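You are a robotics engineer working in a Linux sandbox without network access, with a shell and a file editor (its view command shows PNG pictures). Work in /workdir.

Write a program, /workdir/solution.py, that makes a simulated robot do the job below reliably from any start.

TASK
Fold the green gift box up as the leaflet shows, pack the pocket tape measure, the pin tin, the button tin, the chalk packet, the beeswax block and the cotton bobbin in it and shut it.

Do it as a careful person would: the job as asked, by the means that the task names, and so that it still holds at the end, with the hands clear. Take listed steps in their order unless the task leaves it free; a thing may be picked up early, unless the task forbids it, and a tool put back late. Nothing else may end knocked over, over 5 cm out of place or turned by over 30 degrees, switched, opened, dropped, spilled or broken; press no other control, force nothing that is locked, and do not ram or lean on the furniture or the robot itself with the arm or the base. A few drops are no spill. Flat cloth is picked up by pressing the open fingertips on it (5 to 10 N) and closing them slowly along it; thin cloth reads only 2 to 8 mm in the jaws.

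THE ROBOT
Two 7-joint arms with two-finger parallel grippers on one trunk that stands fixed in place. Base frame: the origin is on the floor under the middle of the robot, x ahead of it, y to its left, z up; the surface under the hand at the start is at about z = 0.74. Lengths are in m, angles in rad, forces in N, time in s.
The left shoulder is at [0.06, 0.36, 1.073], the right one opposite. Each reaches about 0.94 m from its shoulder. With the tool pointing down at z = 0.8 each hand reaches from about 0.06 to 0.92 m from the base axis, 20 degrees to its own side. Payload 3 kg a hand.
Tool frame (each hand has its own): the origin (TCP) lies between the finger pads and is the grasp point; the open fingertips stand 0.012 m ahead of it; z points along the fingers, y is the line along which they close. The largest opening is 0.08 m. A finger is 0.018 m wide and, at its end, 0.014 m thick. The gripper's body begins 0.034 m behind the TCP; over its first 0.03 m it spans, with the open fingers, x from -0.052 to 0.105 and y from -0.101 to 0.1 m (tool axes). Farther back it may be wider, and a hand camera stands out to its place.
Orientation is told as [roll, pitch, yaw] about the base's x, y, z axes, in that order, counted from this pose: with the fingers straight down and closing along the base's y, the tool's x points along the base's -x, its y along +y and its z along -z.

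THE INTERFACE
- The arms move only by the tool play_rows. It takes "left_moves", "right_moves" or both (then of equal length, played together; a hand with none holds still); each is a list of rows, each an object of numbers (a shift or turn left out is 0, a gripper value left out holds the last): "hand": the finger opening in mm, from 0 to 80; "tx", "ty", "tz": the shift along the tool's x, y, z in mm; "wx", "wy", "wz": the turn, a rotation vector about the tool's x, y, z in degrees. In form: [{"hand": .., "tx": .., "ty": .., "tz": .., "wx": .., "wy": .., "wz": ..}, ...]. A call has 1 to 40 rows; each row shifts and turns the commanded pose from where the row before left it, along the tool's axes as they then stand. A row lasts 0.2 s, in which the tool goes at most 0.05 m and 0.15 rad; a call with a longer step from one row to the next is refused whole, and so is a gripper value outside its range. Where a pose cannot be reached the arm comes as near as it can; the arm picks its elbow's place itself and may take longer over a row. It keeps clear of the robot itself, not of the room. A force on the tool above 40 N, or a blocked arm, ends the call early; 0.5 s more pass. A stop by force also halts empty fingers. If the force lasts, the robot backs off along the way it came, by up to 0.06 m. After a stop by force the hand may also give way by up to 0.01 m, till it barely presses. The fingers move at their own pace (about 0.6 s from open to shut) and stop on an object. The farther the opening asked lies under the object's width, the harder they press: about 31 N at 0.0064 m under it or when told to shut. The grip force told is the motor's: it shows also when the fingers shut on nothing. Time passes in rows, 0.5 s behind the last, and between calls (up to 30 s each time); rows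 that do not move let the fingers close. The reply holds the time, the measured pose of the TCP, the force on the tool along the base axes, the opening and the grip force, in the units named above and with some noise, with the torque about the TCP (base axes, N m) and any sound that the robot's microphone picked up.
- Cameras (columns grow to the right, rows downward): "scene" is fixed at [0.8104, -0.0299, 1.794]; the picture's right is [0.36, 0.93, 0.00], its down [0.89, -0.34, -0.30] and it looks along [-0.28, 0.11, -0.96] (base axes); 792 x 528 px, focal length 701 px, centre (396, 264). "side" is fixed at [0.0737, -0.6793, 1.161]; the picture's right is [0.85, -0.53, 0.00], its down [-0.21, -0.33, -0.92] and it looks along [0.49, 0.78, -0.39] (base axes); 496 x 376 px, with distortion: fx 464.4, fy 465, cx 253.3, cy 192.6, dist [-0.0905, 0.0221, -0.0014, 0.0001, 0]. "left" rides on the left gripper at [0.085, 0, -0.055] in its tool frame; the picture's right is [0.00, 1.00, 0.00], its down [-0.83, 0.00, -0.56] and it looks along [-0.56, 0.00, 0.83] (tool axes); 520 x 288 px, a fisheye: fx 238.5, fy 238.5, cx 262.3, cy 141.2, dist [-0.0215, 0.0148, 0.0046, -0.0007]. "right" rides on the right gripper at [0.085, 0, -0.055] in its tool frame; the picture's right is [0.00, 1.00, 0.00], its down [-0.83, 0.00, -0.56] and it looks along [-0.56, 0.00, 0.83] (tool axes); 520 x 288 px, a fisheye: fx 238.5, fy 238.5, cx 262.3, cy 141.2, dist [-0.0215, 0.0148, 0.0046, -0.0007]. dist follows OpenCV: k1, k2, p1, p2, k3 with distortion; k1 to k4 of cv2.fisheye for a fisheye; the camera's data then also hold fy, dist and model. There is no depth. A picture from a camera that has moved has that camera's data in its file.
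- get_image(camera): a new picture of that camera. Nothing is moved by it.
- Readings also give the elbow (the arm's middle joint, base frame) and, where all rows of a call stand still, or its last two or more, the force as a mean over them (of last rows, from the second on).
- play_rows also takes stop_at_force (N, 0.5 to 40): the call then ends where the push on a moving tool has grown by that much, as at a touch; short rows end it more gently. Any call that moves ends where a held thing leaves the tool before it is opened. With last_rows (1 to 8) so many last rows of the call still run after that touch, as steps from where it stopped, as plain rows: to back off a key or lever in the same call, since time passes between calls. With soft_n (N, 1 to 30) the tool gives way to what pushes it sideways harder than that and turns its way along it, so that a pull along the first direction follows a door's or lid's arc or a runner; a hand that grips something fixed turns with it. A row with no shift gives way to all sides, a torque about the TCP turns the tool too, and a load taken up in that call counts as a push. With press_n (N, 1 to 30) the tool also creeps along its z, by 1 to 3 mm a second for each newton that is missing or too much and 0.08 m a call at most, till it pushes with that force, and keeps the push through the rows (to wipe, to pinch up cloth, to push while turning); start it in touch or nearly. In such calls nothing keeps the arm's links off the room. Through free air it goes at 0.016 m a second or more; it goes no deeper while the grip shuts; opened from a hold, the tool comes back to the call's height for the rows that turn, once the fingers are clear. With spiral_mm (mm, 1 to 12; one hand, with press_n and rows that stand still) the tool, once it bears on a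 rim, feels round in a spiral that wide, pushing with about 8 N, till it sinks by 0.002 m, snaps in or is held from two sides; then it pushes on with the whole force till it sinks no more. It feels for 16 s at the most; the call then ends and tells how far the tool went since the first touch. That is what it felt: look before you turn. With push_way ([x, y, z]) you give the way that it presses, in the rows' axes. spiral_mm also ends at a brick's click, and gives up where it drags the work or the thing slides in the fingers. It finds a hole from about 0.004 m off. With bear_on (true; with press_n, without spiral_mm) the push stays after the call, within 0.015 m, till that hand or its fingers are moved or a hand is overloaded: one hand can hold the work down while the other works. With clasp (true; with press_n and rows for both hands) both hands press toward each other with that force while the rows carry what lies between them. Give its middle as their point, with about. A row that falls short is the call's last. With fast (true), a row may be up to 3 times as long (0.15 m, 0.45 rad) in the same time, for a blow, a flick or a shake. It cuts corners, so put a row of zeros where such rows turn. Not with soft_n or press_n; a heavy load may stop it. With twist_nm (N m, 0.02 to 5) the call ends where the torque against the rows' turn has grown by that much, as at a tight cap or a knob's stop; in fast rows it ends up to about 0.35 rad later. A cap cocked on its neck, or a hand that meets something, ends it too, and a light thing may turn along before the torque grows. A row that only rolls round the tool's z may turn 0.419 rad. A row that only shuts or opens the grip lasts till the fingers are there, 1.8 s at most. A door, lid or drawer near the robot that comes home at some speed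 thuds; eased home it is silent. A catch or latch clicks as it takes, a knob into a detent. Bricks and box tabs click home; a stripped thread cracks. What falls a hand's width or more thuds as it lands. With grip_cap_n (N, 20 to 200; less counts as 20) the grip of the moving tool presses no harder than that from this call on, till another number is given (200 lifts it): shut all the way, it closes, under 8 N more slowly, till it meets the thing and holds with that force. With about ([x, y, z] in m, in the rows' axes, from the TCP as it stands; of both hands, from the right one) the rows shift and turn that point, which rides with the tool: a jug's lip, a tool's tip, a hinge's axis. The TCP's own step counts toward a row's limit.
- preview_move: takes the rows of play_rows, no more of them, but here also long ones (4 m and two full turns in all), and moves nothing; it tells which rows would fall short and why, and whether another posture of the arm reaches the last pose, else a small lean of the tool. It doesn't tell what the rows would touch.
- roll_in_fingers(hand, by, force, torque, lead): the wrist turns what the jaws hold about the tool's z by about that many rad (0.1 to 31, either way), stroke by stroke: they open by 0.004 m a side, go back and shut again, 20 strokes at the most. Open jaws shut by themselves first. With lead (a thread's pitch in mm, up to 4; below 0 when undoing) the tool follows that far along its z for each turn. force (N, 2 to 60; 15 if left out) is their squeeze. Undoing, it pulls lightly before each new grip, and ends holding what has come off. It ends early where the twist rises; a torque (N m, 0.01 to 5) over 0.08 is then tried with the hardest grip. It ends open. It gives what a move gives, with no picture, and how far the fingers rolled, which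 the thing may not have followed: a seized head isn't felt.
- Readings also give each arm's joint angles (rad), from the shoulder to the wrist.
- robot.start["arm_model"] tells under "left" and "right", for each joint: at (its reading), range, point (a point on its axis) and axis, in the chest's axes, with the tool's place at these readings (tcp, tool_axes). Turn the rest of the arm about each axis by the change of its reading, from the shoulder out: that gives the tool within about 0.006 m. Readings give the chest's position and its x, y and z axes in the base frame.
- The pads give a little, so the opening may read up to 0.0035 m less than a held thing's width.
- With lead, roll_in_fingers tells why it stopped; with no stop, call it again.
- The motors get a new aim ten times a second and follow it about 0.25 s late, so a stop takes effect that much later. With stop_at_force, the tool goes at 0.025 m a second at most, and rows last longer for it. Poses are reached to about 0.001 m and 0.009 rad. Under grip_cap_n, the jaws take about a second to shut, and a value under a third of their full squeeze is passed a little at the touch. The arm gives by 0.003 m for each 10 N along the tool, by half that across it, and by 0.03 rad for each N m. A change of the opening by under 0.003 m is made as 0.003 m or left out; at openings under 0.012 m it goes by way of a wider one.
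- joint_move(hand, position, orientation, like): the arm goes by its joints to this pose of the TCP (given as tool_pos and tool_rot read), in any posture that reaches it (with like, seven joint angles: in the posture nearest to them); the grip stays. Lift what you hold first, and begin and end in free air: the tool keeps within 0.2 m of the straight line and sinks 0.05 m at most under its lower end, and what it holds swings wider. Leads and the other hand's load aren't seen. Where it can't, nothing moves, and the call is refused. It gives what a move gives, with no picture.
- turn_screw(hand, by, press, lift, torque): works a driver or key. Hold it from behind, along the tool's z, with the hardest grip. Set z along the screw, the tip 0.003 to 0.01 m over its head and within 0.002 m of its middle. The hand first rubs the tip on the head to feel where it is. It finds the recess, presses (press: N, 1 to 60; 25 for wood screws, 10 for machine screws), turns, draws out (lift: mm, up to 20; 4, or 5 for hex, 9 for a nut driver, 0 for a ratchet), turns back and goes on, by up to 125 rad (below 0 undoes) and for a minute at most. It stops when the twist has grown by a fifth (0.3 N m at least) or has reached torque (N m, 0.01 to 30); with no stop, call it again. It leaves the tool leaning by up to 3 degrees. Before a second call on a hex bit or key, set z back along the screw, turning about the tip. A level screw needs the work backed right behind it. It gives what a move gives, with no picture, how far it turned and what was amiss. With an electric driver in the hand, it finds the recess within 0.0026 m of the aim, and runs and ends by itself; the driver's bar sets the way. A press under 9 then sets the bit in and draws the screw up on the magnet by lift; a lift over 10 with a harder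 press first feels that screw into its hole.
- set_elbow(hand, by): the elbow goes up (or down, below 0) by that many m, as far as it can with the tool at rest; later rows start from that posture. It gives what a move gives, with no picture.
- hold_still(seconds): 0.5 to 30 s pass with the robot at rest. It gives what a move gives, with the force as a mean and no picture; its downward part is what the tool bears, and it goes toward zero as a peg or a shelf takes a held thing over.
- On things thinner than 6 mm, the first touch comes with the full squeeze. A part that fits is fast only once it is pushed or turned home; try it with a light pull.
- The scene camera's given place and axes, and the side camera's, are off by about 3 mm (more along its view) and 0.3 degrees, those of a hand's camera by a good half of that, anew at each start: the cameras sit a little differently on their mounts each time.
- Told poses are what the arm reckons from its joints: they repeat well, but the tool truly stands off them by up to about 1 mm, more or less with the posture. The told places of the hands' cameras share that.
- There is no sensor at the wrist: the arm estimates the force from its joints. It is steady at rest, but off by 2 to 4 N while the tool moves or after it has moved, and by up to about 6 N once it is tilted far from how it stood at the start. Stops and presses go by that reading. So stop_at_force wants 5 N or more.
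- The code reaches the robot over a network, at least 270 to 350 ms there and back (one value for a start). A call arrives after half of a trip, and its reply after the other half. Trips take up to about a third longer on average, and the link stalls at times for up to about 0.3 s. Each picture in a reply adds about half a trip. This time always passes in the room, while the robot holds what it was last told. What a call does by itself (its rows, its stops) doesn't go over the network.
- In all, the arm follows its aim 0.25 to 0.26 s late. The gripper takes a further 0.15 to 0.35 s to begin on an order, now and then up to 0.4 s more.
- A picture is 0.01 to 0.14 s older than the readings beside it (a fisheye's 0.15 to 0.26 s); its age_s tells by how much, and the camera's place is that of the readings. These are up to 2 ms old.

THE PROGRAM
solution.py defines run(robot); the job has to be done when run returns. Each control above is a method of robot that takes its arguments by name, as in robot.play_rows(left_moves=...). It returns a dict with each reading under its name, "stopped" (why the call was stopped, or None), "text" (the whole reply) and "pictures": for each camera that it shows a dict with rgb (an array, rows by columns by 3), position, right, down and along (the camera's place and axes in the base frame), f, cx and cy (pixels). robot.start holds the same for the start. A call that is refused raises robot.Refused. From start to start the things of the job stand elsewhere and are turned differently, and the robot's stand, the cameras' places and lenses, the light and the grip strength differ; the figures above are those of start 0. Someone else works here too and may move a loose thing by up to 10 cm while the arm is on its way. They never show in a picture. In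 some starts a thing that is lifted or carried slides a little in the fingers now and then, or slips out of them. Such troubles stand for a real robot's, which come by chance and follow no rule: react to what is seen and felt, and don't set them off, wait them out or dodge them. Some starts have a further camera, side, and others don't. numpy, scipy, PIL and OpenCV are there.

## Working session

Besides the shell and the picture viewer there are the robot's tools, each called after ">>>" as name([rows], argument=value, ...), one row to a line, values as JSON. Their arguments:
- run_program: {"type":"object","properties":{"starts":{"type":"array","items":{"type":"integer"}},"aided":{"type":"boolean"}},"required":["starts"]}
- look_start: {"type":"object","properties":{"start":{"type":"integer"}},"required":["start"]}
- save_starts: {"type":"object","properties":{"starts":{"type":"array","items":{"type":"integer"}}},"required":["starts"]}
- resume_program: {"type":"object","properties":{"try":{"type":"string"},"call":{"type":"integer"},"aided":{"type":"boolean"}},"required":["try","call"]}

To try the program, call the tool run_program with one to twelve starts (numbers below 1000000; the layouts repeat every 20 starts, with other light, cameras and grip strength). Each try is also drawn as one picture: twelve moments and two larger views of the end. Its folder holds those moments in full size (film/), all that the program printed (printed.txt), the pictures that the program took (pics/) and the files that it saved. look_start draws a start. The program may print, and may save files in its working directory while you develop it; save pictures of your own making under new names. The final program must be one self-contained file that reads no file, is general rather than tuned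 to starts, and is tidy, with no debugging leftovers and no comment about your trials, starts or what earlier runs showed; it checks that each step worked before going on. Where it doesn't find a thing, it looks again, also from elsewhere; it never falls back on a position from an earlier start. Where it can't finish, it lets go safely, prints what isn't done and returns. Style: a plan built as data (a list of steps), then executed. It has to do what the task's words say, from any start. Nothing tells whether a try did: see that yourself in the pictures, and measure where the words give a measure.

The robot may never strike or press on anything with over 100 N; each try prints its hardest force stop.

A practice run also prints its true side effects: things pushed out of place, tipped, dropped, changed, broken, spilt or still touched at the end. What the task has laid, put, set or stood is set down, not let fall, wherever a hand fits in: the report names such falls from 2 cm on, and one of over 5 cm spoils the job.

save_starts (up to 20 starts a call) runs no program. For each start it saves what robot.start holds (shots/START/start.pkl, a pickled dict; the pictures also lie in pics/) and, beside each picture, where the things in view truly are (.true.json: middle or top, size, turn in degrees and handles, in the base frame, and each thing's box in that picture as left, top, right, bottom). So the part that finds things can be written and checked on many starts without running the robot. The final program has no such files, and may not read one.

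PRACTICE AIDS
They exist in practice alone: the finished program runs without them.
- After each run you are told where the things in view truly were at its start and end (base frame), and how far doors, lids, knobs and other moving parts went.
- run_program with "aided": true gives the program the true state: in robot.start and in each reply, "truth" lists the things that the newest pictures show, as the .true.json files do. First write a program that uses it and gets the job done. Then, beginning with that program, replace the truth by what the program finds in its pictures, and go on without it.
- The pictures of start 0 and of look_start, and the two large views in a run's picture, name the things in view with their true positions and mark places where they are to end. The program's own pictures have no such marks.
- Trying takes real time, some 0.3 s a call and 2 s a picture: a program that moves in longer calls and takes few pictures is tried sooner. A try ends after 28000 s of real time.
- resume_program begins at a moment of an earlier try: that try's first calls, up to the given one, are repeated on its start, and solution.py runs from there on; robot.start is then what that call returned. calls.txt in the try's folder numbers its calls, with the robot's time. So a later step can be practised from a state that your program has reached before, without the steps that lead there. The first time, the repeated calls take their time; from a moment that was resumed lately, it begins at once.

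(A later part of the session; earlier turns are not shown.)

>>> run_program(starts=[100,101,102,104,106,108,110,113,115,116,117,119], aided=true)

```text
start 100: the program ran to its end; ended at 418 s after 153 calls; force stops 4, the hardest at 40 N; side effects: gift box front is still touched; gift box inner is still touched; picture: runs/078_start100/film.png
truly, at the start (base frame, m): green gift box middle [0.57, 0.203, 0.741], turned -6.0 degrees; pocket tape measure middle [0.345, -0.193, 0.749], turned 38.0 degrees; green gift box inside top [0.57, 0.205, 0.743], turned -6.0 degrees; pin tin middle [0.495, -0.131, 0.748], turned -56.0 degrees; button tin middle [0.384, 0.005, 0.749], turned 121.0 degrees; chalk packet middle [0.639, -0.226, 0.748], turned -10.0 degrees; beeswax block middle [0.595, -0.056, 0.749], turned 3.0 degrees; cotton bobbin middle [0.477, -0.017, 0.749], turned 29.0 degrees; green gift box right side middle [0.686, 0.192, 0.741], turned to 0.0 degrees (shut 90.0, open 0.0); leaflet middle [0.866, 0.114, 0.873], turned -80.0 degrees; green gift box right front ear middle [0.676, 0.085, 0.741], turned to -0.0 degrees (shut 90.0, open 0.0); green gift box right back ear middle [0.696, 0.298, 0.741], turned to 0.0 degrees (shut 90.0, open 0.0); green gift box front wall middle [0.56, 0.097, 0.741], turned to -0.0 degrees (shut 90.0, open 0.0); green gift box back wall middle [0.58, 0.31, 0.741], turned to -0.0 degrees (shut 90.0, open 0.0); green gift box wall top middle [0.557, 0.069, 0.741], turned to -0.0 degrees (shut 90.0, open 0.0); green gift box inner wall middle [0.554, 0.041, 0.741], turned to -0.0 degrees (shut 90.0, open 0.0)
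truly, at the end (base frame, m): green gift box middle [0.582, -0.143, 0.933], turned 175.0 degrees; pocket tape measure middle [0.345, -0.193, 0.749], turned 38.0 degrees; green gift box inside top [0.581, -0.145, 0.935], turned 175.0 degrees; pin tin middle [0.495, -0.131, 0.748], turned -56.0 degrees; button tin middle [0.384, 0.005, 0.749], turned 121.0 degrees; chalk packet middle [0.639, -0.226, 0.748], turned -10.0 degrees; beeswax block middle [0.595, -0.056, 0.749], turned 3.0 degrees; cotton bobbin middle [0.477, -0.017, 0.749], turned 29.0 degrees; green gift box front wall middle [0.584, -0.062, 0.96], turned to 89.8 degrees (shut 90.0, open 0.0); green gift box inner wall middle [0.583, -0.068, 0.962], turned to 105.3 degrees (shut 90.0, open 0.0); green gift box wall top middle [0.579, -0.065, 0.985], turned to 75.0 degrees (shut 90.0, open 0.0); green gift box right front ear middle [0.522, -0.059, 0.948], turned to 89.6 degrees (shut 90.0, open 0.0); green gift box left front ear middle [0.645, -0.071, 0.972], turned to 89.6 degrees (shut 90.0, open 0.0); green gift box right side middle [0.487, -0.135, 0.94], turned to 88.9 degrees (shut 90.0, open 0.0); green gift box left side middle [0.666, -0.152, 0.976], turned to 89.0 degrees (shut 90.0, open 0.0); green gift box back wall middle [0.574, -0.248, 0.923], turned to -17.5 degrees (shut 90.0, open 0.0)
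truly, parts that move: green gift box right side turns from 90 (shut) to 0 (open) degrees: 0 at the start, 0 to 137.8 on the way, 88.9 at the end; green gift box right front ear turns from 90 (shut) to 0 (open) degrees: -0 at the start, -4.7 to 139 on the way, 89.6 at the end; green gift box right back ear turns from 90 (shut) to 0 (open) degrees: 0 at the start, -4.8 to 20 on the way, 19.9 at the end; green gift box front wall turns from 90 (shut) to 0 (open) degrees: -0 at the start, -0 to 92.9 on the way, 89.8 at the end; green gift box back wall turns from 90 (shut) to 0 (open) degrees: -0 at the start, -17.5 to 0.2 on the way, -17.5 at the end; green gift box wall top turns from 90 (shut) to 0 (open) degrees: -0 at the start, -0 to 97.9 on the way, 75 at the end; green gift box inner wall turns from 90 (shut) to 0 (open) degrees: -0 at the start, -0 to 113 on the way, 105.3 at the end; green gift box left back ear turns from 90 (shut) to 0 (open) degrees: 0 at the start, -7.9 to 0 on the way, -0.9 at the end
slide the blank within reach: stopped in row 20 (left hand): the force on the tool passed its limit at 40 N (t
slide the blank within reach: stopped in row 19 (left hand): the force on the tool passed its limit at 40 N (t
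fold the front wall over the ears: stopped in row 4 (left hand): the force on the tool passed its limit at 40 
fold the front wall over the ears: the card is not where the fingers should bear on it
fold the front wall over the ears: the left hand falls short of its pose
Not done from 8 fold the front wall over the ears

start 101: the program ran to its end; ended at 583 s after 214 calls; force stops 4, the hardest at 40 N; side effects: none; picture: runs/078_start101/film.png
truly, at the start (base frame, m): green gift box middle [0.545, 0.175, 0.741], turned 32.0 degrees; pocket tape measure middle [0.443, -0.095, 0.749], turned -76.0 degrees; green gift box inside top [0.544, 0.176, 0.743], turned 32.0 degrees; pin tin middle [0.417, -0.322, 0.748], turned 5.0 degrees; button tin middle [0.366, 0.009, 0.749], turned -155.0 degrees; chalk packet middle [0.59, -0.114, 0.748], turned -116.0 degrees; beeswax block middle [0.694, -0.125, 0.749], turned -108.0 degrees; cotton bobbin middle [0.486, -0.265, 0.749], turned 166.0 degrees; green gift box front wall middle [0.602, 0.085, 0.741], turned to -0.0 degrees (shut 90.0, open 0.0); green gift box wall top middle [0.617, 0.061, 0.741], turned to -0.0 degrees (shut 90.0, open 0.0); green gift box inner wall middle [0.632, 0.037, 0.741], turned to -0.0 degrees (shut 90.0, open 0.0); green gift box right front ear middle [0.701, 0.146, 0.741], turned to -0.0 degrees (shut 90.0, open 0.0); green gift box right side middle [0.643, 0.237, 0.741], turned to 0.0 degrees (shut 90.0, open 0.0); green gift box left front ear middle [0.504, 0.021, 0.741], turned to -0.0 degrees (shut 90.0, open 0.0); leaflet middle [0.867, 0.195, 0.873], turned -79.0 degrees; green gift box left side middle [0.446, 0.112, 0.741], turned to 0.0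 degrees (shut 90.0, open 0.0)
truly, at the end (base frame, m): green gift box middle [0.532, 0.137, 0.742], turned -3.0 degrees; pocket tape measure middle [0.443, -0.095, 0.749], turned -76.0 degrees; green gift box inside top [0.532, 0.138, 0.743], turned -3.0 degrees; pin tin middle [0.417, -0.322, 0.748], turned 5.0 degrees; button tin middle [0.366, 0.009, 0.749], turned -155.0 degrees; chalk packet middle [0.59, -0.114, 0.748], turned -116.0 degrees; beeswax block middle [0.694, -0.125, 0.749], turned -108.0 degrees; cotton bobbin middle [0.486, -0.265, 0.749], turned 166.0 degrees; green gift box left side middle [0.44, 0.141, 0.767], turned to 89.1 degrees (shut 90.0, open 0.0); green gift box left back ear middle [0.472, 0.221, 0.767], turned to 83.7 degrees (shut 90.0, open 0.0); green gift box wall top middle [0.528, 0.058, 0.792], turned to 80.2 degrees (shut 90.0, open 0.0); green gift box left front ear middle [0.466, 0.062, 0.767], turned to 89.6 degrees (shut 90.0, open 0.0); green gift box lid flap middle [0.548, 0.442, 0.742], turned to 0.1 degrees (shut 90.0, open 0.0); green gift box inner wall middle [0.528, 0.062, 0.768], turned to 98.8 degrees (shut 90.0, open 0.0); green gift box front wall middle [0.528, 0.055, 0.767], turned to 89.5 degrees (shut 90.0, open 0.0); green gift box right back ear middle [0.6, 0.214, 0.767], turned to 84.9 degrees (shut 90.0, open 0.0)
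truly, parts that move: green gift box front wall turns from 90 (shut) to 0 (open) degrees: -0 at the start, -0 to 92.3 on the way, 89.5 at the end; green gift box wall top turns from 90 (shut) to 0 (open) degrees: -0 at the start, -0 to 96.8 on the way, 80.2 at the end; green gift box inner wall turns from 90 (shut) to 0 (open) degrees: -0 at the start, -0 to 100.7 on the way, 98.8 at the end; green gift box right front ear turns from 90 (shut) to 0 (open) degrees: -0 at the start, -6.7 to 138.8 on the way, 89.6 at the end; green gift box right side turns from 90 (shut) to 0 (open) degrees: 0 at the start, 0 to 139.2 on the way, 88.8 at the end; green gift box left front ear turns from 90 (shut) to 0 (open) degrees: -0 at the start, -8.5 to 141.3 on the way, 89.6 at the end; green gift box left side turns from 90 (shut) to 0 (open) degrees: 0 at the start, 0 to 140.2 on the way, 89.1 at the end; green gift box back wall turns from 90 (shut) to 0 (open) degrees: -0 at the start, -1.7 to -0 on the way, -0 at the end
slide the blank within reach: stopped in row 18 (left hand): the force on the tool passed its limit at 40 N (t
slide the lid within reach: stopped in row 18 (left hand): the force on the tool passed its limit at 40 N (the
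slide the lid within reach: stopped in row 19 (left hand): the force on the tool passed its limit at 40 N (the
crease the near wing: the right hand falls short of its pose
crease the near wing: the right hand falls short of its pose
crease the near wing: the right hand falls short of its pose
Not done from 12 crease the near wing

start 102: the program ran to its end; ended at 579 s after 218 calls; force stops 2, the hardest at 40 N; side effects: none; picture: runs/078_start102/film.png
truly, at the start (base frame, m): green gift box middle [0.576, 0.108, 0.741], turned 1.0 degrees; pocket tape measure middle [0.693, -0.276, 0.749], turned 45.0 degrees; green gift box inside top [0.576, 0.11, 0.743], turned 1.0 degrees; pin tin middle [0.445, -0.156, 0.748], turned 139.0 degrees; button tin middle [0.591, -0.237, 0.749], turned -126.0 degrees; chalk packet middle [0.522, -0.208, 0.748], turned -87.0 degrees; beeswax block middle [0.703, -0.094, 0.749], turned -169.0 degrees; cotton bobbin middle [0.497, -0.316, 0.749], turned -149.0 degrees; leaflet middle [0.844, 0.187, 0.873], turned -79.0 degrees; green gift box back wall middle [0.575, 0.215, 0.741], turned to -0.0 degrees (shut 90.0, open 0.0); green gift box right back ear middle [0.692, 0.216, 0.741], turned to 0.0 degrees (shut 90.0, open 0.0); green gift box right side middle [0.693, 0.109, 0.741], turned to 0.0 degrees (shut 90.0, open 0.0); green gift box inner wall middle [0.578, -0.055, 0.741], turned to -0.0 degrees (shut 90.0, open 0.0); green gift box lid middle [0.574, 0.316, 0.741], turned to 0.0 degrees (shut 90.0, open 0.0); green gift box right lid wing middle [0.681, 0.321, 0.741], turned to 0.0 degrees (shut 90.0, open 0.0); green gift box left back ear middle [0.459, 0.213, 0.741], turned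 to 0.0 degrees (shut 90.0, open 0.0)
truly, at the end (base frame, m): green gift box middle [0.509, 0.106, 0.742], turned -2.0 degrees; pocket tape measure middle [0.693, -0.276, 0.749], turned 45.0 degrees; green gift box inside top [0.509, 0.107, 0.743], turned -2.0 degrees; pin tin middle [0.445, -0.156, 0.748], turned 139.0 degrees; button tin middle [0.591, -0.237, 0.749], turned -126.0 degrees; chalk packet middle [0.522, -0.208, 0.748], turned -87.0 degrees; beeswax block middle [0.703, -0.094, 0.749], turned -169.0 degrees; cotton bobbin middle [0.497, -0.316, 0.749], turned -149.0 degrees; green gift box left back ear middle [0.448, 0.189, 0.767], turned to 84.1 degrees (shut 90.0, open 0.0); green gift box left side middle [0.417, 0.109, 0.767], turned to 89.1 degrees (shut 90.0, open 0.0); green gift box lid flap middle [0.522, 0.411, 0.742], turned to 0.1 degrees (shut 90.0, open 0.0); green gift box wall top middle [0.506, 0.027, 0.792], turned to 81.3 degrees (shut 90.0, open 0.0); green gift box left front ear middle [0.443, 0.03, 0.767], turned to 89.6 degrees (shut 90.0, open 0.0); green gift box back wall middle [0.513, 0.212, 0.742], turned to -0.0 degrees (shut 90.0, open 0.0); green gift box inner wall middle [0.506, 0.031, 0.768], turned to 97.8 degrees (shut 90.0, open 0.0); green gift box right back ear middle [0.576, 0.184, 0.767], turned to 83.7 degrees (shut 90.0, open 0.0)
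truly, parts that move: green gift box back wall turns from 90 (shut) to 0 (open) degrees: -0 at the start, -0.4 to -0 on the way, -0 at the end; green gift box right back ear turns from 90 (shut) to 0 (open) degrees: 0 at the start, -5 to 143.9 on the way, 83.7 at the end; green gift box right side turns from 90 (shut) to 0 (open) degrees: 0 at the start, 0 to 137.9 on the way, 89.1 at the end; green gift box inner wall turns from 90 (shut) to 0 (open) degrees: -0 at the start, -0 to 103.6 on the way, 97.8 at the end; green gift box lid turns from 90 (shut) to 0 (open) degrees: 0 at the start, 0 to 0.4 on the way, 0 at the end; green gift box right lid wing turns from 90 (shut) to 0 (open) degrees: 0 at the start, 0 to 0.1 on the way, 0.1 at the end; green gift box left back ear turns from 90 (shut) to 0 (open) degrees: 0 at the start, -9.6 to 145 on the way, 84.1 at the end; green gift box left side turns from 90 (shut) to 0 (open) degrees: 0 at the start, 0 to 140.6 on the way, 89.1 at the end
slide the blank within reach: stopped in row 19 (left hand): the force on the tool passed its limit at 40 N (t
slide the lid within reach: stopped in row 19 (left hand): the force on the tool passed its limit at 40 N (the
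crease the near wing: the right hand falls short of its pose
crease the near wing: the right hand falls short of its pose
crease the near wing: the right hand falls short of its pose
Not done from 12 crease the near wing

start 104: the program ran to its end; ended at 333 s after 127 calls; force stops 3, the hardest at 42 N; side effects: gift box is still touched; gift box front is still touched; gift box inner is still touched; picture: runs/078_start104/film.png
truly, at the start (base frame, m): green gift box middle [0.505, 0.113, 0.741], turned -20.0 degrees; pocket tape measure middle [0.377, -0.201, 0.749], turned -119.0 degrees; green gift box inside top [0.505, 0.114, 0.743], turned -20.0 degrees; pin tin middle [0.681, -0.375, 0.748], turned -20.0 degrees; button tin middle [0.495, -0.259, 0.749], turned -167.0 degrees; chalk packet middle [0.603, -0.255, 0.748], turned -126.0 degrees; beeswax block middle [0.451, -0.399, 0.749], turned 111.0 degrees; cotton bobbin middle [0.535, -0.14, 0.749], turned 131.0 degrees; green gift box left front ear middle [0.359, 0.052, 0.741], turned to -0.0 degrees (shut 90.0, open 0.0); green gift box front wall middle [0.468, 0.012, 0.741], turned to -0.0 degrees (shut 90.0, open 0.0); green gift box wall top middle [0.459, -0.014, 0.741], turned to -0.0 degrees (shut 90.0, open 0.0); green gift box left side middle [0.395, 0.153, 0.741], turned to 0.0 degrees (shut 90.0, open 0.0); green gift box inner wall middle [0.449, -0.041, 0.741], turned to -0.0 degrees (shut 90.0, open 0.0); green gift box right front ear middle [0.577, -0.028, 0.741], turned to -0.0 degrees (shut 90.0, open 0.0); green gift box left back ear middle [0.432, 0.252, 0.741], turned to 0.0 degrees (shut 90.0, open 0.0); green gift box back wall middle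 [0.541, 0.213, 0.741], turned to -0.0 degrees (shut 90.0, open 0.0)
truly, at the end (base frame, m): green gift box middle [0.58, -0.265, 0.901], turned 159.0 degrees; pocket tape measure middle [0.377, -0.201, 0.749], turned -119.0 degrees; green gift box inside top [0.579, -0.267, 0.901], turned 159.0 degrees; pin tin middle [0.681, -0.375, 0.748], turned -20.0 degrees; button tin middle [0.495, -0.259, 0.749], turned -167.0 degrees; chalk packet middle [0.603, -0.255, 0.748], turned -126.0 degrees; beeswax block middle [0.451, -0.399, 0.749], turned 111.0 degrees; cotton bobbin middle [0.474, -0.149, 0.749], turned 132.0 degrees; green gift box inner wall middle [0.586, -0.207, 0.956], turned to 104.7 degrees (shut 90.0, open 0.0); green gift box front wall middle [0.588, -0.201, 0.957], turned to 89.7 degrees (shut 90.0, open 0.0); green gift box wall top middle [0.577, -0.212, 0.978], turned to 75.6 degrees (shut 90.0, open 0.0); green gift box right side middle [0.488, -0.241, 0.898], turned to 90.0 degrees (shut 90.0, open 0.0); green gift box right front ear middle [0.531, -0.182, 0.939], turned to 89.6 degrees (shut 90.0, open 0.0); green gift box right back ear middle [0.478, -0.336, 0.858], turned to 27.7 degrees (shut 90.0, open 0.0); green gift box left front ear middle [0.643, -0.225, 0.972], turned to 89.6 degrees (shut 90.0, open 0.0); green gift box back wall middle [0.559, -0.357, 0.852], turned to -10.7 degrees (shut 90.0, open 0.0)
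truly, parts that move: green gift box left front ear turns from 90 (shut) to 0 (open) degrees: -0 at the start, -4.4 to 139.7 on the way, 89.6 at the end; green gift box front wall turns from 90 (shut) to 0 (open) degrees: -0 at the start, -0 to 93 on the way, 89.7 at the end; green gift box wall top turns from 90 (shut) to 0 (open) degrees: -0 at the start, -0 to 97.1 on the way, 75.6 at the end; green gift box left side turns from 90 (shut) to 0 (open) degrees: 0 at the start, 0 to 137.6 on the way, 90.4 at the end; green gift box inner wall turns from 90 (shut) to 0 (open) degrees: -0 at the start, -0 to 112.6 on the way, 104.7 at the end; green gift box right front ear turns from 90 (shut) to 0 (open) degrees: -0 at the start, -8.5 to 139.1 on the way, 89.6 at the end; green gift box left back ear turns from 90 (shut) to 0 (open) degrees: 0 at the start, -4.5 to 0 on the way, -1 at the end; green gift box back wall turns from 90 (shut) to 0 (open) degrees: -0 at the start, -39.5 to 0.3 on the way, -10.7 at the end
slide the blank within reach: stopped in row 10 (left hand): the force on the tool passed its limit at 40 N (t
fold the front wall over the ears: stopped in row 5 (right hand): the force on the tool passed its limit at 40
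fold the front wall over the ears: the card is not where the fingers should bear on it
fold the front wall over the ears: the left hand falls short of its pose
Not done from 8 fold the front wall over the ears

start 106: the program ran to its end; ended at 357 s after 131 calls; force stops 4, the hardest at 52 N; side effects: gift box front is still touched; gift box inner is still touched; gift box back is still touched; gift box right back ear is still touched; picture: runs/078_start106/film.png
truly, at the start (base frame, m): green gift box middle [0.466, 0.037, 0.741], turned 12.0 degrees; pocket tape measure middle [0.6, -0.256, 0.749], turned 162.0 degrees; green gift box inside top [0.466, 0.039, 0.743], turned 12.0 degrees; pin tin middle [0.304, -0.157, 0.748], turned -22.0 degrees; button tin middle [0.35, -0.27, 0.749], turned 56.0 degrees; chalk packet middle [0.502, -0.253, 0.748], turned 55.0 degrees; beeswax block middle [0.417, -0.348, 0.749], turned 55.0 degrees; cotton bobbin middle [0.514, -0.385, 0.749], turned 59.0 degrees; green gift box right side middle [0.581, 0.062, 0.741], turned to 0.0 degrees (shut 90.0, open 0.0); green gift box right front ear middle [0.603, -0.043, 0.741], turned to -0.0 degrees (shut 90.0, open 0.0); leaflet middle [0.759, 0.191, 0.873], turned -79.0 degrees; green gift box front wall middle [0.489, -0.067, 0.741], turned to -0.0 degrees (shut 90.0, open 0.0); green gift box right back ear middle [0.558, 0.166, 0.741], turned to 0.0 degrees (shut 90.0, open 0.0); green gift box wall top middle [0.495, -0.095, 0.741], turned to -0.0 degrees (shut 90.0, open 0.0); green gift box inner wall middle [0.501, -0.122, 0.741], turned to -0.0 degrees (shut 90.0, open 0.0); green gift box back wall middle [0.444, 0.142, 0.741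], turned to -0.0 degrees (shut 90.0, open 0.0)
truly, at the end (base frame, m): green gift box middle [0.579, -0.228, 0.945], turned -177.0 degrees; pocket tape measure middle [0.6, -0.256, 0.749], turned 162.0 degrees; green gift box inside top [0.579, -0.229, 0.947], turned -177.0 degrees; pin tin middle [0.304, -0.157, 0.748], turned -22.0 degrees; button tin middle [0.35, -0.27, 0.749], turned 56.0 degrees; chalk packet middle [0.502, -0.253, 0.748], turned 55.0 degrees; beeswax block middle [0.417, -0.348, 0.749], turned 55.0 degrees; cotton bobbin middle [0.514, -0.385, 0.749], turned 59.0 degrees; green gift box front wall middle [0.567, -0.147, 0.968], turned to 90.5 degrees (shut 90.0, open 0.0); green gift box inner wall middle [0.566, -0.153, 0.969], turned to 100.2 degrees (shut 90.0, open 0.0); green gift box wall top middle [0.559, -0.15, 0.992], turned to 80.3 degrees (shut 90.0, open 0.0); green gift box right front ear middle [0.509, -0.153, 0.948], turned to 90.0 degrees (shut 90.0, open 0.0); green gift box left front ear middle [0.626, -0.146, 0.988], turned to 90.0 degrees (shut 90.0, open 0.0); green gift box right back ear middle [0.513, -0.325, 0.948], turned to 57.0 degrees (shut 90.0, open 0.0); green gift box right side middle [0.485, -0.233, 0.94], turned to 91.5 degrees (shut 90.0, open 0.0); green gift box left side middle [0.657, -0.223, 0.999], turned to 90.2 degrees (shut 90.0, open 0.0)
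truly, parts that move: green gift box right side turns from 90 (shut) to 0 (open) degrees: 0 at the start, 0 to 139.6 on the way, 91.5 at the end; green gift box right front ear turns from 90 (shut) to 0 (open) degrees: -0 at the start, -7.2 to 137.9 on the way, 90 at the end; green gift box front wall turns from 90 (shut) to 0 (open) degrees: -0 at the start, -0 to 91.6 on the way, 90.5 at the end; green gift box right back ear turns from 90 (shut) to 0 (open) degrees: 0 at the start, -7.4 to 57 on the way, 57 at the end; green gift box wall top turns from 90 (shut) to 0 (open) degrees: -0 at the start, -0 to 97.1 on the way, 80.3 at the end; green gift box inner wall turns from 90 (shut) to 0 (open) degrees: -0 at the start, -0 to 109.9 on the way, 100.2 at the end; green gift box back wall turns from 90 (shut) to 0 (open) degrees: -0 at the start, -5.2 to 1.3 on the way, -3.2 at the end; green gift box left back ear turns from 90 (shut) to 0 (open) degrees: 0 at the start, -9.2 to 0 on the way, -1 at the end
fold the front wall over the ears: stopped in row 6 (left hand): the force on the tool passed its limit at 40 
fold the front wall over the ears: stopped in row 11 (left hand): the force on the tool passed its limit at 52
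fold the front wall over the ears: the left hand falls short of its pose
Not done from 8 fold the front wall over the ears

start 108: the program ran to its end; ended at 361 s after 138 calls; force stops 7, the hardest at 61 N; side effects: gift box front is still touched; gift box inner is still touched; gift box back is still touched; gift box right side is still touched; gift box right back ear is still touched; picture: runs/078_start108/film.png
truly, at the start (base frame, m): green gift box middle [0.39, 0.113, 0.741], turned 7.0 degrees; pocket tape measure middle [0.475, -0.134, 0.749], turned 127.0 degrees; green gift box inside top [0.389, 0.115, 0.743], turned 7.0 degrees; pin tin middle [0.318, -0.18, 0.748], turned -145.0 degrees; button tin middle [0.538, -0.347, 0.749], turned 169.0 degrees; chalk packet middle [0.567, -0.262, 0.748], turned -68.0 degrees; beeswax block middle [0.568, -0.111, 0.749], turned -63.0 degrees; cotton bobbin middle [0.379, -0.286, 0.749], turned 94.0 degrees; green gift box right side middle [0.505, 0.128, 0.741], turned to 0.0 degrees (shut 90.0, open 0.0); green gift box right front ear middle [0.519, 0.021, 0.741], turned to -0.0 degrees (shut 90.0, open 0.0); green gift box front wall middle [0.403, 0.007, 0.741], turned to -0.0 degrees (shut 90.0, open 0.0); green gift box wall top middle [0.406, -0.021, 0.741], turned to -0.0 degrees (shut 90.0, open 0.0); green gift box inner wall middle [0.41, -0.049, 0.741], turned to -0.0 degrees (shut 90.0, open 0.0); green gift box right back ear middle [0.492, 0.233, 0.741], turned to 0.0 degrees (shut 90.0, open 0.0); green gift box back wall middle [0.376, 0.219, 0.741], turned to -0.0 degrees (shut 90.0, open 0.0); green gift box left side middle [0.274, 0.099, 0.741], turned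 to 0.0 degrees (shut 90.0, open 0.0)
truly, at the end (base frame, m): green gift box middle [0.561, -0.189, 0.956], turned -173.0 degrees; pocket tape measure middle [0.475, -0.134, 0.749], turned 127.0 degrees; green gift box inside top [0.561, -0.19, 0.957], turned -173.0 degrees; pin tin middle [0.318, -0.18, 0.748], turned -145.0 degrees; button tin middle [0.465, -0.44, 0.749], turned 166.0 degrees; chalk packet middle [0.567, -0.262, 0.748], turned -68.0 degrees; beeswax block middle [0.568, -0.111, 0.749], turned -63.0 degrees; cotton bobbin middle [0.379, -0.286, 0.749], turned 94.0 degrees; green gift box front wall middle [0.549, -0.107, 0.977], turned to 90.5 degrees (shut 90.0, open 0.0); green gift box inner wall middle [0.549, -0.114, 0.979], turned to 103.9 degrees (shut 90.0, open 0.0); green gift box wall top middle [0.546, -0.11, 1.002], turned to 76.4 degrees (shut 90.0, open 0.0); green gift box right front ear middle [0.488, -0.118, 0.968], turned to 89.9 degrees (shut 90.0, open 0.0); green gift box left front ear middle [0.611, -0.103, 0.986], turned to 90.0 degrees (shut 90.0, open 0.0); green gift box right back ear middle [0.501, -0.292, 0.975], turned to 50.0 degrees (shut 90.0, open 0.0); green gift box right side middle [0.469, -0.199, 0.969], turned to 91.5 degrees (shut 90.0, open 0.0); green gift box left side middle [0.649, -0.177, 0.992], turned to 88.6 degrees (shut 90.0, open 0.0)
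truly, parts that move: green gift box right side turns from 90 (shut) to 0 (open) degrees: 0 at the start, 0 to 138.6 on the way, 91.5 at the end; green gift box right front ear turns from 90 (shut) to 0 (open) degrees: -0 at the start, -6 to 139.4 on the way, 89.9 at the end; green gift box front wall turns from 90 (shut) to 0 (open) degrees: -0 at the start, -0 to 91.7 on the way, 90.5 at the end; green gift box wall top turns from 90 (shut) to 0 (open) degrees: -0 at the start, -0 to 97.1 on the way, 76.4 at the end; green gift box inner wall turns from 90 (shut) to 0 (open) degrees: -0 at the start, -0 to 115.2 on the way, 103.9 at the end; green gift box right back ear turns from 90 (shut) to 0 (open) degrees: 0 at the start, -6.1 to 50.4 on the way, 50 at the end; green gift box back wall turns from 90 (shut) to 0 (open) degrees: -0 at the start, -62.5 to 0.1 on the way, -34.2 at the end; green gift box left side turns from 90 (shut) to 0 (open) degrees: 0 at the start, 0 to 140.3 on the way, 88.6 at the end
slide the blank within reach: stopped in row 4 (left hand): the force on the tool passed its limit at 40 N (th
slide the blank within reach: stopped in row 12 (left hand): the force on the tool passed its limit at 40 N (t
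fold the front wall over the ears: stopped in row 3 (left hand): the force on the tool passed its limit at 40 
fold the front wall over the ears: stopped in row 12 (left hand): the force on the tool passed its limit at 56
fold the front wall over the ears: the left hand falls short of its pose
Not done from 8 fold the front wall over the ears

start 110: the program ran to its end; ended at 490 s after 170 calls; force stops 2, the hardest at 40 N; side effects: none; picture: runs/078_start110/film.png
truly, at the start (base frame, m): green gift box middle [0.541, 0.23, 0.741], turned -50.0 degrees; pocket tape measure middle [0.407, -0.094, 0.749], turned -110.0 degrees; green gift box inside top [0.542, 0.231, 0.743], turned -50.0 degrees; pin tin middle [0.464, -0.187, 0.748], turned -94.0 degrees; button tin middle [0.603, -0.043, 0.749], turned -29.0 degrees; chalk packet middle [0.648, 0.033, 0.748], turned 9.0 degrees; beeswax block middle [0.53, -0.216, 0.749], turned -94.0 degrees; cotton bobbin middle [0.616, -0.239, 0.749], turned -122.0 degrees; green gift box left side middle [0.466, 0.32, 0.741], turned to 0.0 degrees (shut 90.0, open 0.0); green gift box front wall middle [0.458, 0.162, 0.741], turned to -0.0 degrees (shut 90.0, open 0.0); green gift box left front ear middle [0.384, 0.251, 0.741], turned to -0.0 degrees (shut 90.0, open 0.0); green gift box wall top middle [0.437, 0.144, 0.741], turned to -0.0 degrees (shut 90.0, open 0.0); green gift box inner wall middle [0.415, 0.126, 0.741], turned to -0.0 degrees (shut 90.0, open 0.0); green gift box back wall middle [0.623, 0.298, 0.741], turned to -0.0 degrees (shut 90.0, open 0.0); green gift box left back ear middle [0.549, 0.388, 0.741], turned to 0.0 degrees (shut 90.0, open 0.0); green gift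 box right side middle [0.615, 0.14, 0.741], turned to 0.0 degrees (shut 90.0, open 0.0)
truly, at the end (base frame, m): green gift box middle [0.47, 0.204, 0.742], turned -9.0 degrees; pocket tape measure middle [0.407, -0.094, 0.749], turned -110.0 degrees; green gift box inside top [0.47, 0.206, 0.743], turned -9.0 degrees; pin tin middle [0.464, -0.187, 0.748], turned -94.0 degrees; button tin middle [0.603, -0.043, 0.749], turned -29.0 degrees; chalk packet middle [0.648, 0.033, 0.748], turned 9.0 degrees; beeswax block middle [0.53, -0.216, 0.749], turned -94.0 degrees; cotton bobbin middle [0.616, -0.239, 0.749], turned -122.0 degrees; green gift box wall top middle [0.451, 0.078, 0.752], turned to 130.0 degrees (shut 90.0, open 0.0); green gift box right front ear middle [0.529, 0.113, 0.775], turned to 83.4 degrees (shut 90.0, open 0.0); green gift box lid middle [0.502, 0.41, 0.741], turned to 0.2 degrees (shut 90.0, open 0.0); green gift box inner wall middle [0.455, 0.104, 0.75], turned to 51.0 degrees (shut 90.0, open 0.0); green gift box front wall middle [0.454, 0.099, 0.745], turned to 9.1 degrees (shut 90.0, open 0.0); green gift box lid flap middle [0.517, 0.506, 0.742], turned to 0.2 degrees (shut 90.0, open 0.0); green gift box left front ear middle [0.392, 0.143, 0.771], turned to 101.3 degrees (shut 90.0, open 0.0); green gift box left lid wing middle [0.397, 0.43, 0.742], turned to 0.3 degrees (shut 90.0, open 0.0)
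truly, parts that move: green gift box left side turns from 90 (shut) to 0 (open) degrees: 0 at the start, 0 to 140.1 on the way, 79.5 at the end; green gift box front wall turns from 90 (shut) to 0 (open) degrees: -0 at the start, -0 to 92.3 on the way, 9.1 at the end; green gift box left front ear turns from 90 (shut) to 0 (open) degrees: -0 at the start, -8.3 to 140.8 on the way, 101.3 at the end; green gift box wall top turns from 90 (shut) to 0 (open) degrees: -0 at the start, -0 to 133.6 on the way, 130 at the end; green gift box inner wall turns from 90 (shut) to 0 (open) degrees: -0 at the start, -0 to 62.2 on the way, 51 at the end; green gift box back wall turns from 90 (shut) to 0 (open) degrees: -0 at the start, -0.7 to 2.3 on the way, -0.2 at the end; green gift box left back ear turns from 90 (shut) to 0 (open) degrees: 0 at the start, -8.5 to 0 on the way, -0.6 at the end; green gift box right side turns from 90 (shut) to 0 (open) degrees: 0 at the start, 0 to 138.3 on the way, 81.1 at the end
fold the front wall over the ears: stopped in row 10 (right hand): the force on the tool passed its limit at 4
fold the front wall over the ears: stopped in row 2 (left hand): the force on the tool passed its limit at 40 
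fold the front wall over the ears: the tabs do not click into the floor
Not done from 8 fold the front wall over the ears

start 113: the program ran to its end; ended at 601 s after 218 calls; force stops 1, the hardest at 40 N; side effects: none; picture: runs/078_start113/film.png
truly, at the start (base frame, m): green gift box middle [0.602, 0.271, 0.741], turned 30.0 degrees; pocket tape measure middle [0.636, -0.077, 0.749], turned 81.0 degrees; green gift box inside top [0.601, 0.272, 0.743], turned 30.0 degrees; pin tin middle [0.776, -0.123, 0.748], turned 25.0 degrees; button tin middle [0.561, -0.007, 0.749], turned 72.0 degrees; chalk packet middle [0.719, 0.041, 0.748], turned -55.0 degrees; beeswax block middle [0.819, -0.048, 0.749], turned 16.0 degrees; cotton bobbin middle [0.691, -0.16, 0.749], turned -66.0 degrees; green gift box left side middle [0.501, 0.212, 0.741], turned to 0.0 degrees (shut 90.0, open 0.0); green gift box left back ear middle [0.448, 0.304, 0.741], turned to 0.0 degrees (shut 90.0, open 0.0); green gift box left front ear middle [0.555, 0.119, 0.741], turned to -0.0 degrees (shut 90.0, open 0.0); green gift box back wall middle [0.548, 0.363, 0.741], turned to -0.0 degrees (shut 90.0, open 0.0); green gift box front wall middle [0.656, 0.179, 0.741], turned to -0.0 degrees (shut 90.0, open 0.0); green gift box left lid wing middle [0.403, 0.4, 0.741], turned to 0.0 degrees (shut 90.0, open 0.0); green gift box wall top middle [0.67, 0.154, 0.741], turned to -0.0 degrees (shut 90.0, open 0.0); green gift box inner wall middle [0.684, 0.13, 0.741], turned to -0.0 degrees (shut 90.0, open 0.0)
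truly, at the end (base frame, m): green gift box middle [0.537, 0.165, 0.742], turned 10.0 degrees; pocket tape measure middle [0.636, -0.077, 0.749], turned 81.0 degrees; green gift box inside top [0.536, 0.166, 0.743], turned 10.0 degrees; pin tin middle [0.776, -0.123, 0.748], turned 25.0 degrees; button tin middle [0.561, -0.007, 0.749], turned 72.0 degrees; chalk packet middle [0.719, 0.041, 0.748], turned -55.0 degrees; beeswax block middle [0.819, -0.048, 0.749], turned 16.0 degrees; cotton bobbin middle [0.691, -0.16, 0.749], turned -66.0 degrees; green gift box left side middle [0.446, 0.149, 0.767], turned to 88.9 degrees (shut 90.0, open 0.0); green gift box left back ear middle [0.46, 0.233, 0.767], turned to 84.3 degrees (shut 90.0, open 0.0); green gift box lid flap middle [0.484, 0.465, 0.742], turned to 0.1 degrees (shut 90.0, open 0.0); green gift box left front ear middle [0.488, 0.077, 0.767], turned to 89.6 degrees (shut 90.0, open 0.0); green gift box wall top middle [0.55, 0.087, 0.792], turned to 81.7 degrees (shut 90.0, open 0.0); green gift box back wall middle [0.518, 0.27, 0.742], turned to -0.0 degrees (shut 90.0, open 0.0); green gift box inner wall middle [0.549, 0.091, 0.768], turned to 97.3 degrees (shut 90.0, open 0.0); green gift box front wall middle [0.551, 0.084, 0.767], turned to 89.5 degrees (shut 90.0, open 0.0)
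truly, parts that move: green gift box left side turns from 90 (shut) to 0 (open) degrees: 0 at the start, 0 to 138.2 on the way, 88.9 at the end; green gift box left back ear turns from 90 (shut) to 0 (open) degrees: 0 at the start, -5.4 to 145 on the way, 84.3 at the end; green gift box left front ear turns from 90 (shut) to 0 (open) degrees: -0 at the start, -5.3 to 138.2 on the way, 89.6 at the end; green gift box back wall turns from 90 (shut) to 0 (open) degrees: -0 at the start, -1.2 to -0 on the way, -0 at the end; green gift box front wall turns from 90 (shut) to 0 (open) degrees: -0 at the start, -0 to 93.2 on the way, 89.5 at the end; green gift box left lid wing turns from 90 (shut) to 0 (open) degrees: 0 at the start, 0 to 0.1 on the way, 0.1 at the end; green gift box wall top turns from 90 (shut) to 0 (open) degrees: -0 at the start, -0 to 96.2 on the way, 81.7 at the end; green gift box inner wall turns from 90 (shut) to 0 (open) degrees: -0 at the start, -0 to 104.7 on the way, 97.3 at the end
slide the blank within reach: stopped in row 19 (left hand): the force on the tool passed its limit at 40 N (t
crease the near wing: the right hand falls short of its pose
crease the near wing: the right hand falls short of its pose
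crease the near wing: the right hand falls short of its pose
Not done from 12 crease the near wing

start 115: the program ran to its end; ended at 600 s after 220 calls; force stops 1, the hardest at 40 N; side effects: none; picture: runs/078_start115/film.png
truly, at the start (base frame, m): green gift box middle [0.637, 0.104, 0.741], turned 8.0 degrees; pocket tape measure middle [0.667, -0.345, 0.749], turned -119.0 degrees; green gift box inside top [0.637, 0.106, 0.743], turned 8.0 degrees; pin tin middle [0.56, -0.366, 0.748], turned 78.0 degrees; button tin middle [0.505, -0.202, 0.749], turned 118.0 degrees; chalk packet middle [0.435, -0.337, 0.748], turned 167.0 degrees; beeswax block middle [0.651, -0.172, 0.749], turned -89.0 degrees; cotton bobbin middle [0.714, -0.27, 0.749], turned -9.0 degrees; green gift box back wall middle [0.622, 0.21, 0.741], turned to -0.0 degrees (shut 90.0, open 0.0); green gift box right back ear middle [0.737, 0.226, 0.741], turned to 0.0 degrees (shut 90.0, open 0.0); green gift box right side middle [0.752, 0.12, 0.741], turned to 0.0 degrees (shut 90.0, open 0.0); green gift box left back ear middle [0.507, 0.193, 0.741], turned to 0.0 degrees (shut 90.0, open 0.0); green gift box left side middle [0.521, 0.088, 0.741], turned to 0.0 degrees (shut 90.0, open 0.0); green gift box lid middle [0.608, 0.31, 0.741], turned to 0.0 degrees (shut 90.0, open 0.0); leaflet middle [0.905, 0.13, 0.873], turned -84.0 degrees; green gift box front wall middle [0.652, -0.002, 0.741], turned to -0.0 degrees (shut 90.0, open 0.0)
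truly, at the end (base frame, m): green gift box middle [0.569, 0.1, 0.742], turned 0.0 degrees; pocket tape measure middle [0.667, -0.345, 0.749], turned -119.0 degrees; green gift box inside top [0.569, 0.102, 0.743], turned 0.0 degrees; pin tin middle [0.56, -0.366, 0.748], turned 78.0 degrees; button tin middle [0.505, -0.202, 0.749], turned 118.0 degrees; chalk packet middle [0.435, -0.337, 0.748], turned 167.0 degrees; beeswax block middle [0.651, -0.172, 0.749], turned -89.0 degrees; cotton bobbin middle [0.714, -0.27, 0.749], turned -9.0 degrees; green gift box left side middle [0.477, 0.1, 0.767], turned to 89.2 degrees (shut 90.0, open 0.0); green gift box left back ear middle [0.505, 0.181, 0.767], turned to 84.5 degrees (shut 90.0, open 0.0); green gift box wall top middle [0.57, 0.022, 0.792], turned to 81.3 degrees (shut 90.0, open 0.0); green gift box left front ear middle [0.507, 0.021, 0.767], turned to 89.6 degrees (shut 90.0, open 0.0); green gift box lid flap middle [0.568, 0.405, 0.742], turned to 0.1 degrees (shut 90.0, open 0.0); green gift box inner wall middle [0.57, 0.025, 0.768], turned to 97.8 degrees (shut 90.0, open 0.0); green gift box front wall middle [0.57, 0.018, 0.767], turned to 89.5 degrees (shut 90.0, open 0.0); green gift box back wall middle [0.569, 0.207, 0.741], turned to -0.0 degrees (shut 90.0, open 0.0)
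truly, parts that move: green gift box back wall turns from 90 (shut) to 0 (open) degrees: -0 at the start, -1.8 to -0 on the way, -0 at the end; green gift box right back ear turns from 90 (shut) to 0 (open) degrees: 0 at the start, -6.7 to 141.7 on the way, 82.2 at the end; green gift box right side turns from 90 (shut) to 0 (open) degrees: 0 at the start, 0 to 139 on the way, 88.8 at the end; green gift box left back ear turns from 90 (shut) to 0 (open) degrees: 0 at the start, -5.2 to 145.3 on the way, 84.5 at the end; green gift box left side turns from 90 (shut) to 0 (open) degrees: 0 at the start, 0 to 138 on the way, 89.2 at the end; green gift box lid turns from 90 (shut) to 0 (open) degrees: 0 at the start, 0 to 1.4 on the way, 0 at the end; green gift box front wall turns from 90 (shut) to 0 (open) degrees: -0 at the start, -0 to 92.6 on the way, 89.5 at the end; green gift box left lid wing turns from 90 (shut) to 0 (open) degrees: 0 at the start, 0 to 0.6 on the way, 0.6 at the end
slide the blank within reach: stopped in row 10 (left hand): the force on the tool passed its limit at 40 N (t
crease the near wing: the right hand falls short of its pose
crease the near wing: the right hand falls short of its pose
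crease the near wing: the right hand falls short of its pose
Not done from 12 crease the near wing

start 116: the program ran to its end; ended at 147 s after 65 calls; force stops 3, the hardest at 40 N; side effects: none; picture: runs/078_start116/film.png
truly, at the start (base frame, m): green gift box middle [0.509, 0.208, 0.741], turned 19.0 degrees; pocket tape measure middle [0.35, -0.023, 0.749], turned -113.0 degrees; green gift box inside top [0.509, 0.209, 0.743], turned 19.0 degrees; pin tin middle [0.459, -0.241, 0.748], turned -135.0 degrees; button tin middle [0.349, -0.13, 0.749], turned 118.0 degrees; chalk packet middle [0.636, -0.178, 0.748], turned 127.0 degrees; beeswax block middle [0.524, -0.093, 0.749], turned -106.0 degrees; cotton bobbin middle [0.442, -0.161, 0.749], turned 69.0 degrees; green gift box front wall middle [0.544, 0.107, 0.741], turned to -0.0 degrees (shut 90.0, open 0.0); green gift box wall top middle [0.553, 0.08, 0.741], turned to -0.0 degrees (shut 90.0, open 0.0); green gift box inner wall middle [0.562, 0.054, 0.741], turned to -0.0 degrees (shut 90.0, open 0.0); green gift box left front ear middle [0.434, 0.068, 0.741], turned to -0.0 degrees (shut 90.0, open 0.0); green gift box left side middle [0.399, 0.17, 0.741], turned to 0.0 degrees (shut 90.0, open 0.0); green gift box right front ear middle [0.654, 0.144, 0.741], turned to -0.0 degrees (shut 90.0, open 0.0); green gift box right side middle [0.62, 0.246, 0.741], turned to 0.0 degrees (shut 90.0, open 0.0); leaflet middle [0.771, 0.281, 0.873], turned -83.0 degrees
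truly, at the end (base frame, m): green gift box middle [0.428, 0.284, 0.742], turned -6.0 degrees; pocket tape measure middle [0.35, -0.023, 0.749], turned -113.0 degrees; green gift box inside top [0.428, 0.285, 0.743], turned -6.0 degrees; pin tin middle [0.459, -0.241, 0.748], turned -135.0 degrees; button tin middle [0.349, -0.13, 0.749], turned 118.0 degrees; chalk packet middle [0.636, -0.178, 0.748], turned 127.0 degrees; beeswax block middle [0.524, -0.093, 0.749], turned -106.0 degrees; cotton bobbin middle [0.442, -0.161, 0.749], turned 69.0 degrees; green gift box back wall middle [0.44, 0.39, 0.742], turned to -0.0 degrees (shut 90.0, open 0.0); green gift box lid middle [0.451, 0.491, 0.741], turned to -0.0 degrees (shut 90.0, open 0.0); green gift box left back ear middle [0.324, 0.402, 0.742], turned to 0.0 degrees (shut 90.0, open 0.0); green gift box left lid wing middle [0.345, 0.505, 0.742], turned to 0.0 degrees (shut 90.0, open 0.0); green gift box right back ear middle [0.555, 0.377, 0.742], turned to 0.0 degrees (shut 90.0, open 0.0); green gift box right lid wing middle [0.557, 0.482, 0.742], turned to 0.0 degrees (shut 90.0, open 0.0); green gift box lid flap middle [0.461, 0.587, 0.742], turned to 0.0 degrees (shut 90.0, open 0.0); green gift box inner wall middle [0.41, 0.122, 0.742], turned to 0.0 degrees (shut 90.0, open 0.0)
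truly, parts that move: green gift box front wall turns from 90 (shut) to 0 (open) degrees: -0 at the start, -0 to -0 on the way, -0 at the end; green gift box wall top turns from 90 (shut) to 0 (open) degrees: -0 at the start, -0 to -0 on the way, 0 at the end; green gift box inner wall turns from 90 (shut) to 0 (open) degrees: -0 at the start, -0 to -0 on the way, 0 at the end; green gift box left front ear turns from 90 (shut) to 0 (open) degrees: -0 at the start, -0 to -0 on the way, 0 at the end; green gift box left side turns from 90 (shut) to 0 (open) degrees: 0 at the start, 0 to 0 on the way, 0 at the end; green gift box right front ear turns from 90 (shut) to 0 (open) degrees: -0 at the start, -0 to -0 on the way, 0 at the end; green gift box right side turns from 90 (shut) to 0 (open) degrees: 0 at the start, 0 to 0 on the way, 0 at the end; green gift box back wall turns from 90 (shut) to 0 (open) degrees: -0 at the start, -0 to -0 on the way, -0 at the end
start the far side: stopped in row 2 (left hand): the force on the tool passed its limit at 40 N (the readings
start the far side: stopped in row 6 (left hand): the force on the tool passed its limit at 40 N (the readings
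start the far side: stopped in row 2 (left hand): the force on the tool passed its limit at 40 N (the readings
Not done from 2 start the far side

start 117: the program ran to its end; ended at 414 s after 158 calls; force stops 5, the hardest at 48 N; side effects: gift box front is still touched; gift box inner is still touched; picture: runs/078_start117/film.png
truly, at the start (base frame, m): green gift box middle [0.465, 0.271, 0.741], turned -9.0 degrees; pocket tape measure middle [0.713, -0.114, 0.749], turned -101.0 degrees; green gift box inside top [0.465, 0.272, 0.743], turned -9.0 degrees; pin tin middle [0.597, 0.062, 0.748], turned -83.0 degrees; button tin middle [0.535, -0.146, 0.749], turned -107.0 degrees; chalk packet middle [0.636, -0.05, 0.748], turned -146.0 degrees; beeswax block middle [0.721, 0.155, 0.749], turned -69.0 degrees; cotton bobbin middle [0.683, 0.023, 0.749], turned 108.0 degrees; green gift box right side middle [0.58, 0.253, 0.741], turned to 0.0 degrees (shut 90.0, open 0.0); green gift box back wall middle [0.481, 0.376, 0.741], turned to -0.0 degrees (shut 90.0, open 0.0); green gift box right back ear middle [0.596, 0.358, 0.741], turned to 0.0 degrees (shut 90.0, open 0.0); green gift box front wall middle [0.449, 0.165, 0.741], turned to -0.0 degrees (shut 90.0, open 0.0); green gift box right front ear middle [0.564, 0.147, 0.741], turned to -0.0 degrees (shut 90.0, open 0.0); green gift box wall top middle [0.445, 0.137, 0.741], turned to -0.0 degrees (shut 90.0, open 0.0); green gift box left side middle [0.349, 0.288, 0.741], turned to -0.0 degrees (shut 90.0, open 0.0); green gift box inner wall middle [0.44, 0.11, 0.741], turned to -0.0 degrees (shut 90.0, open 0.0)
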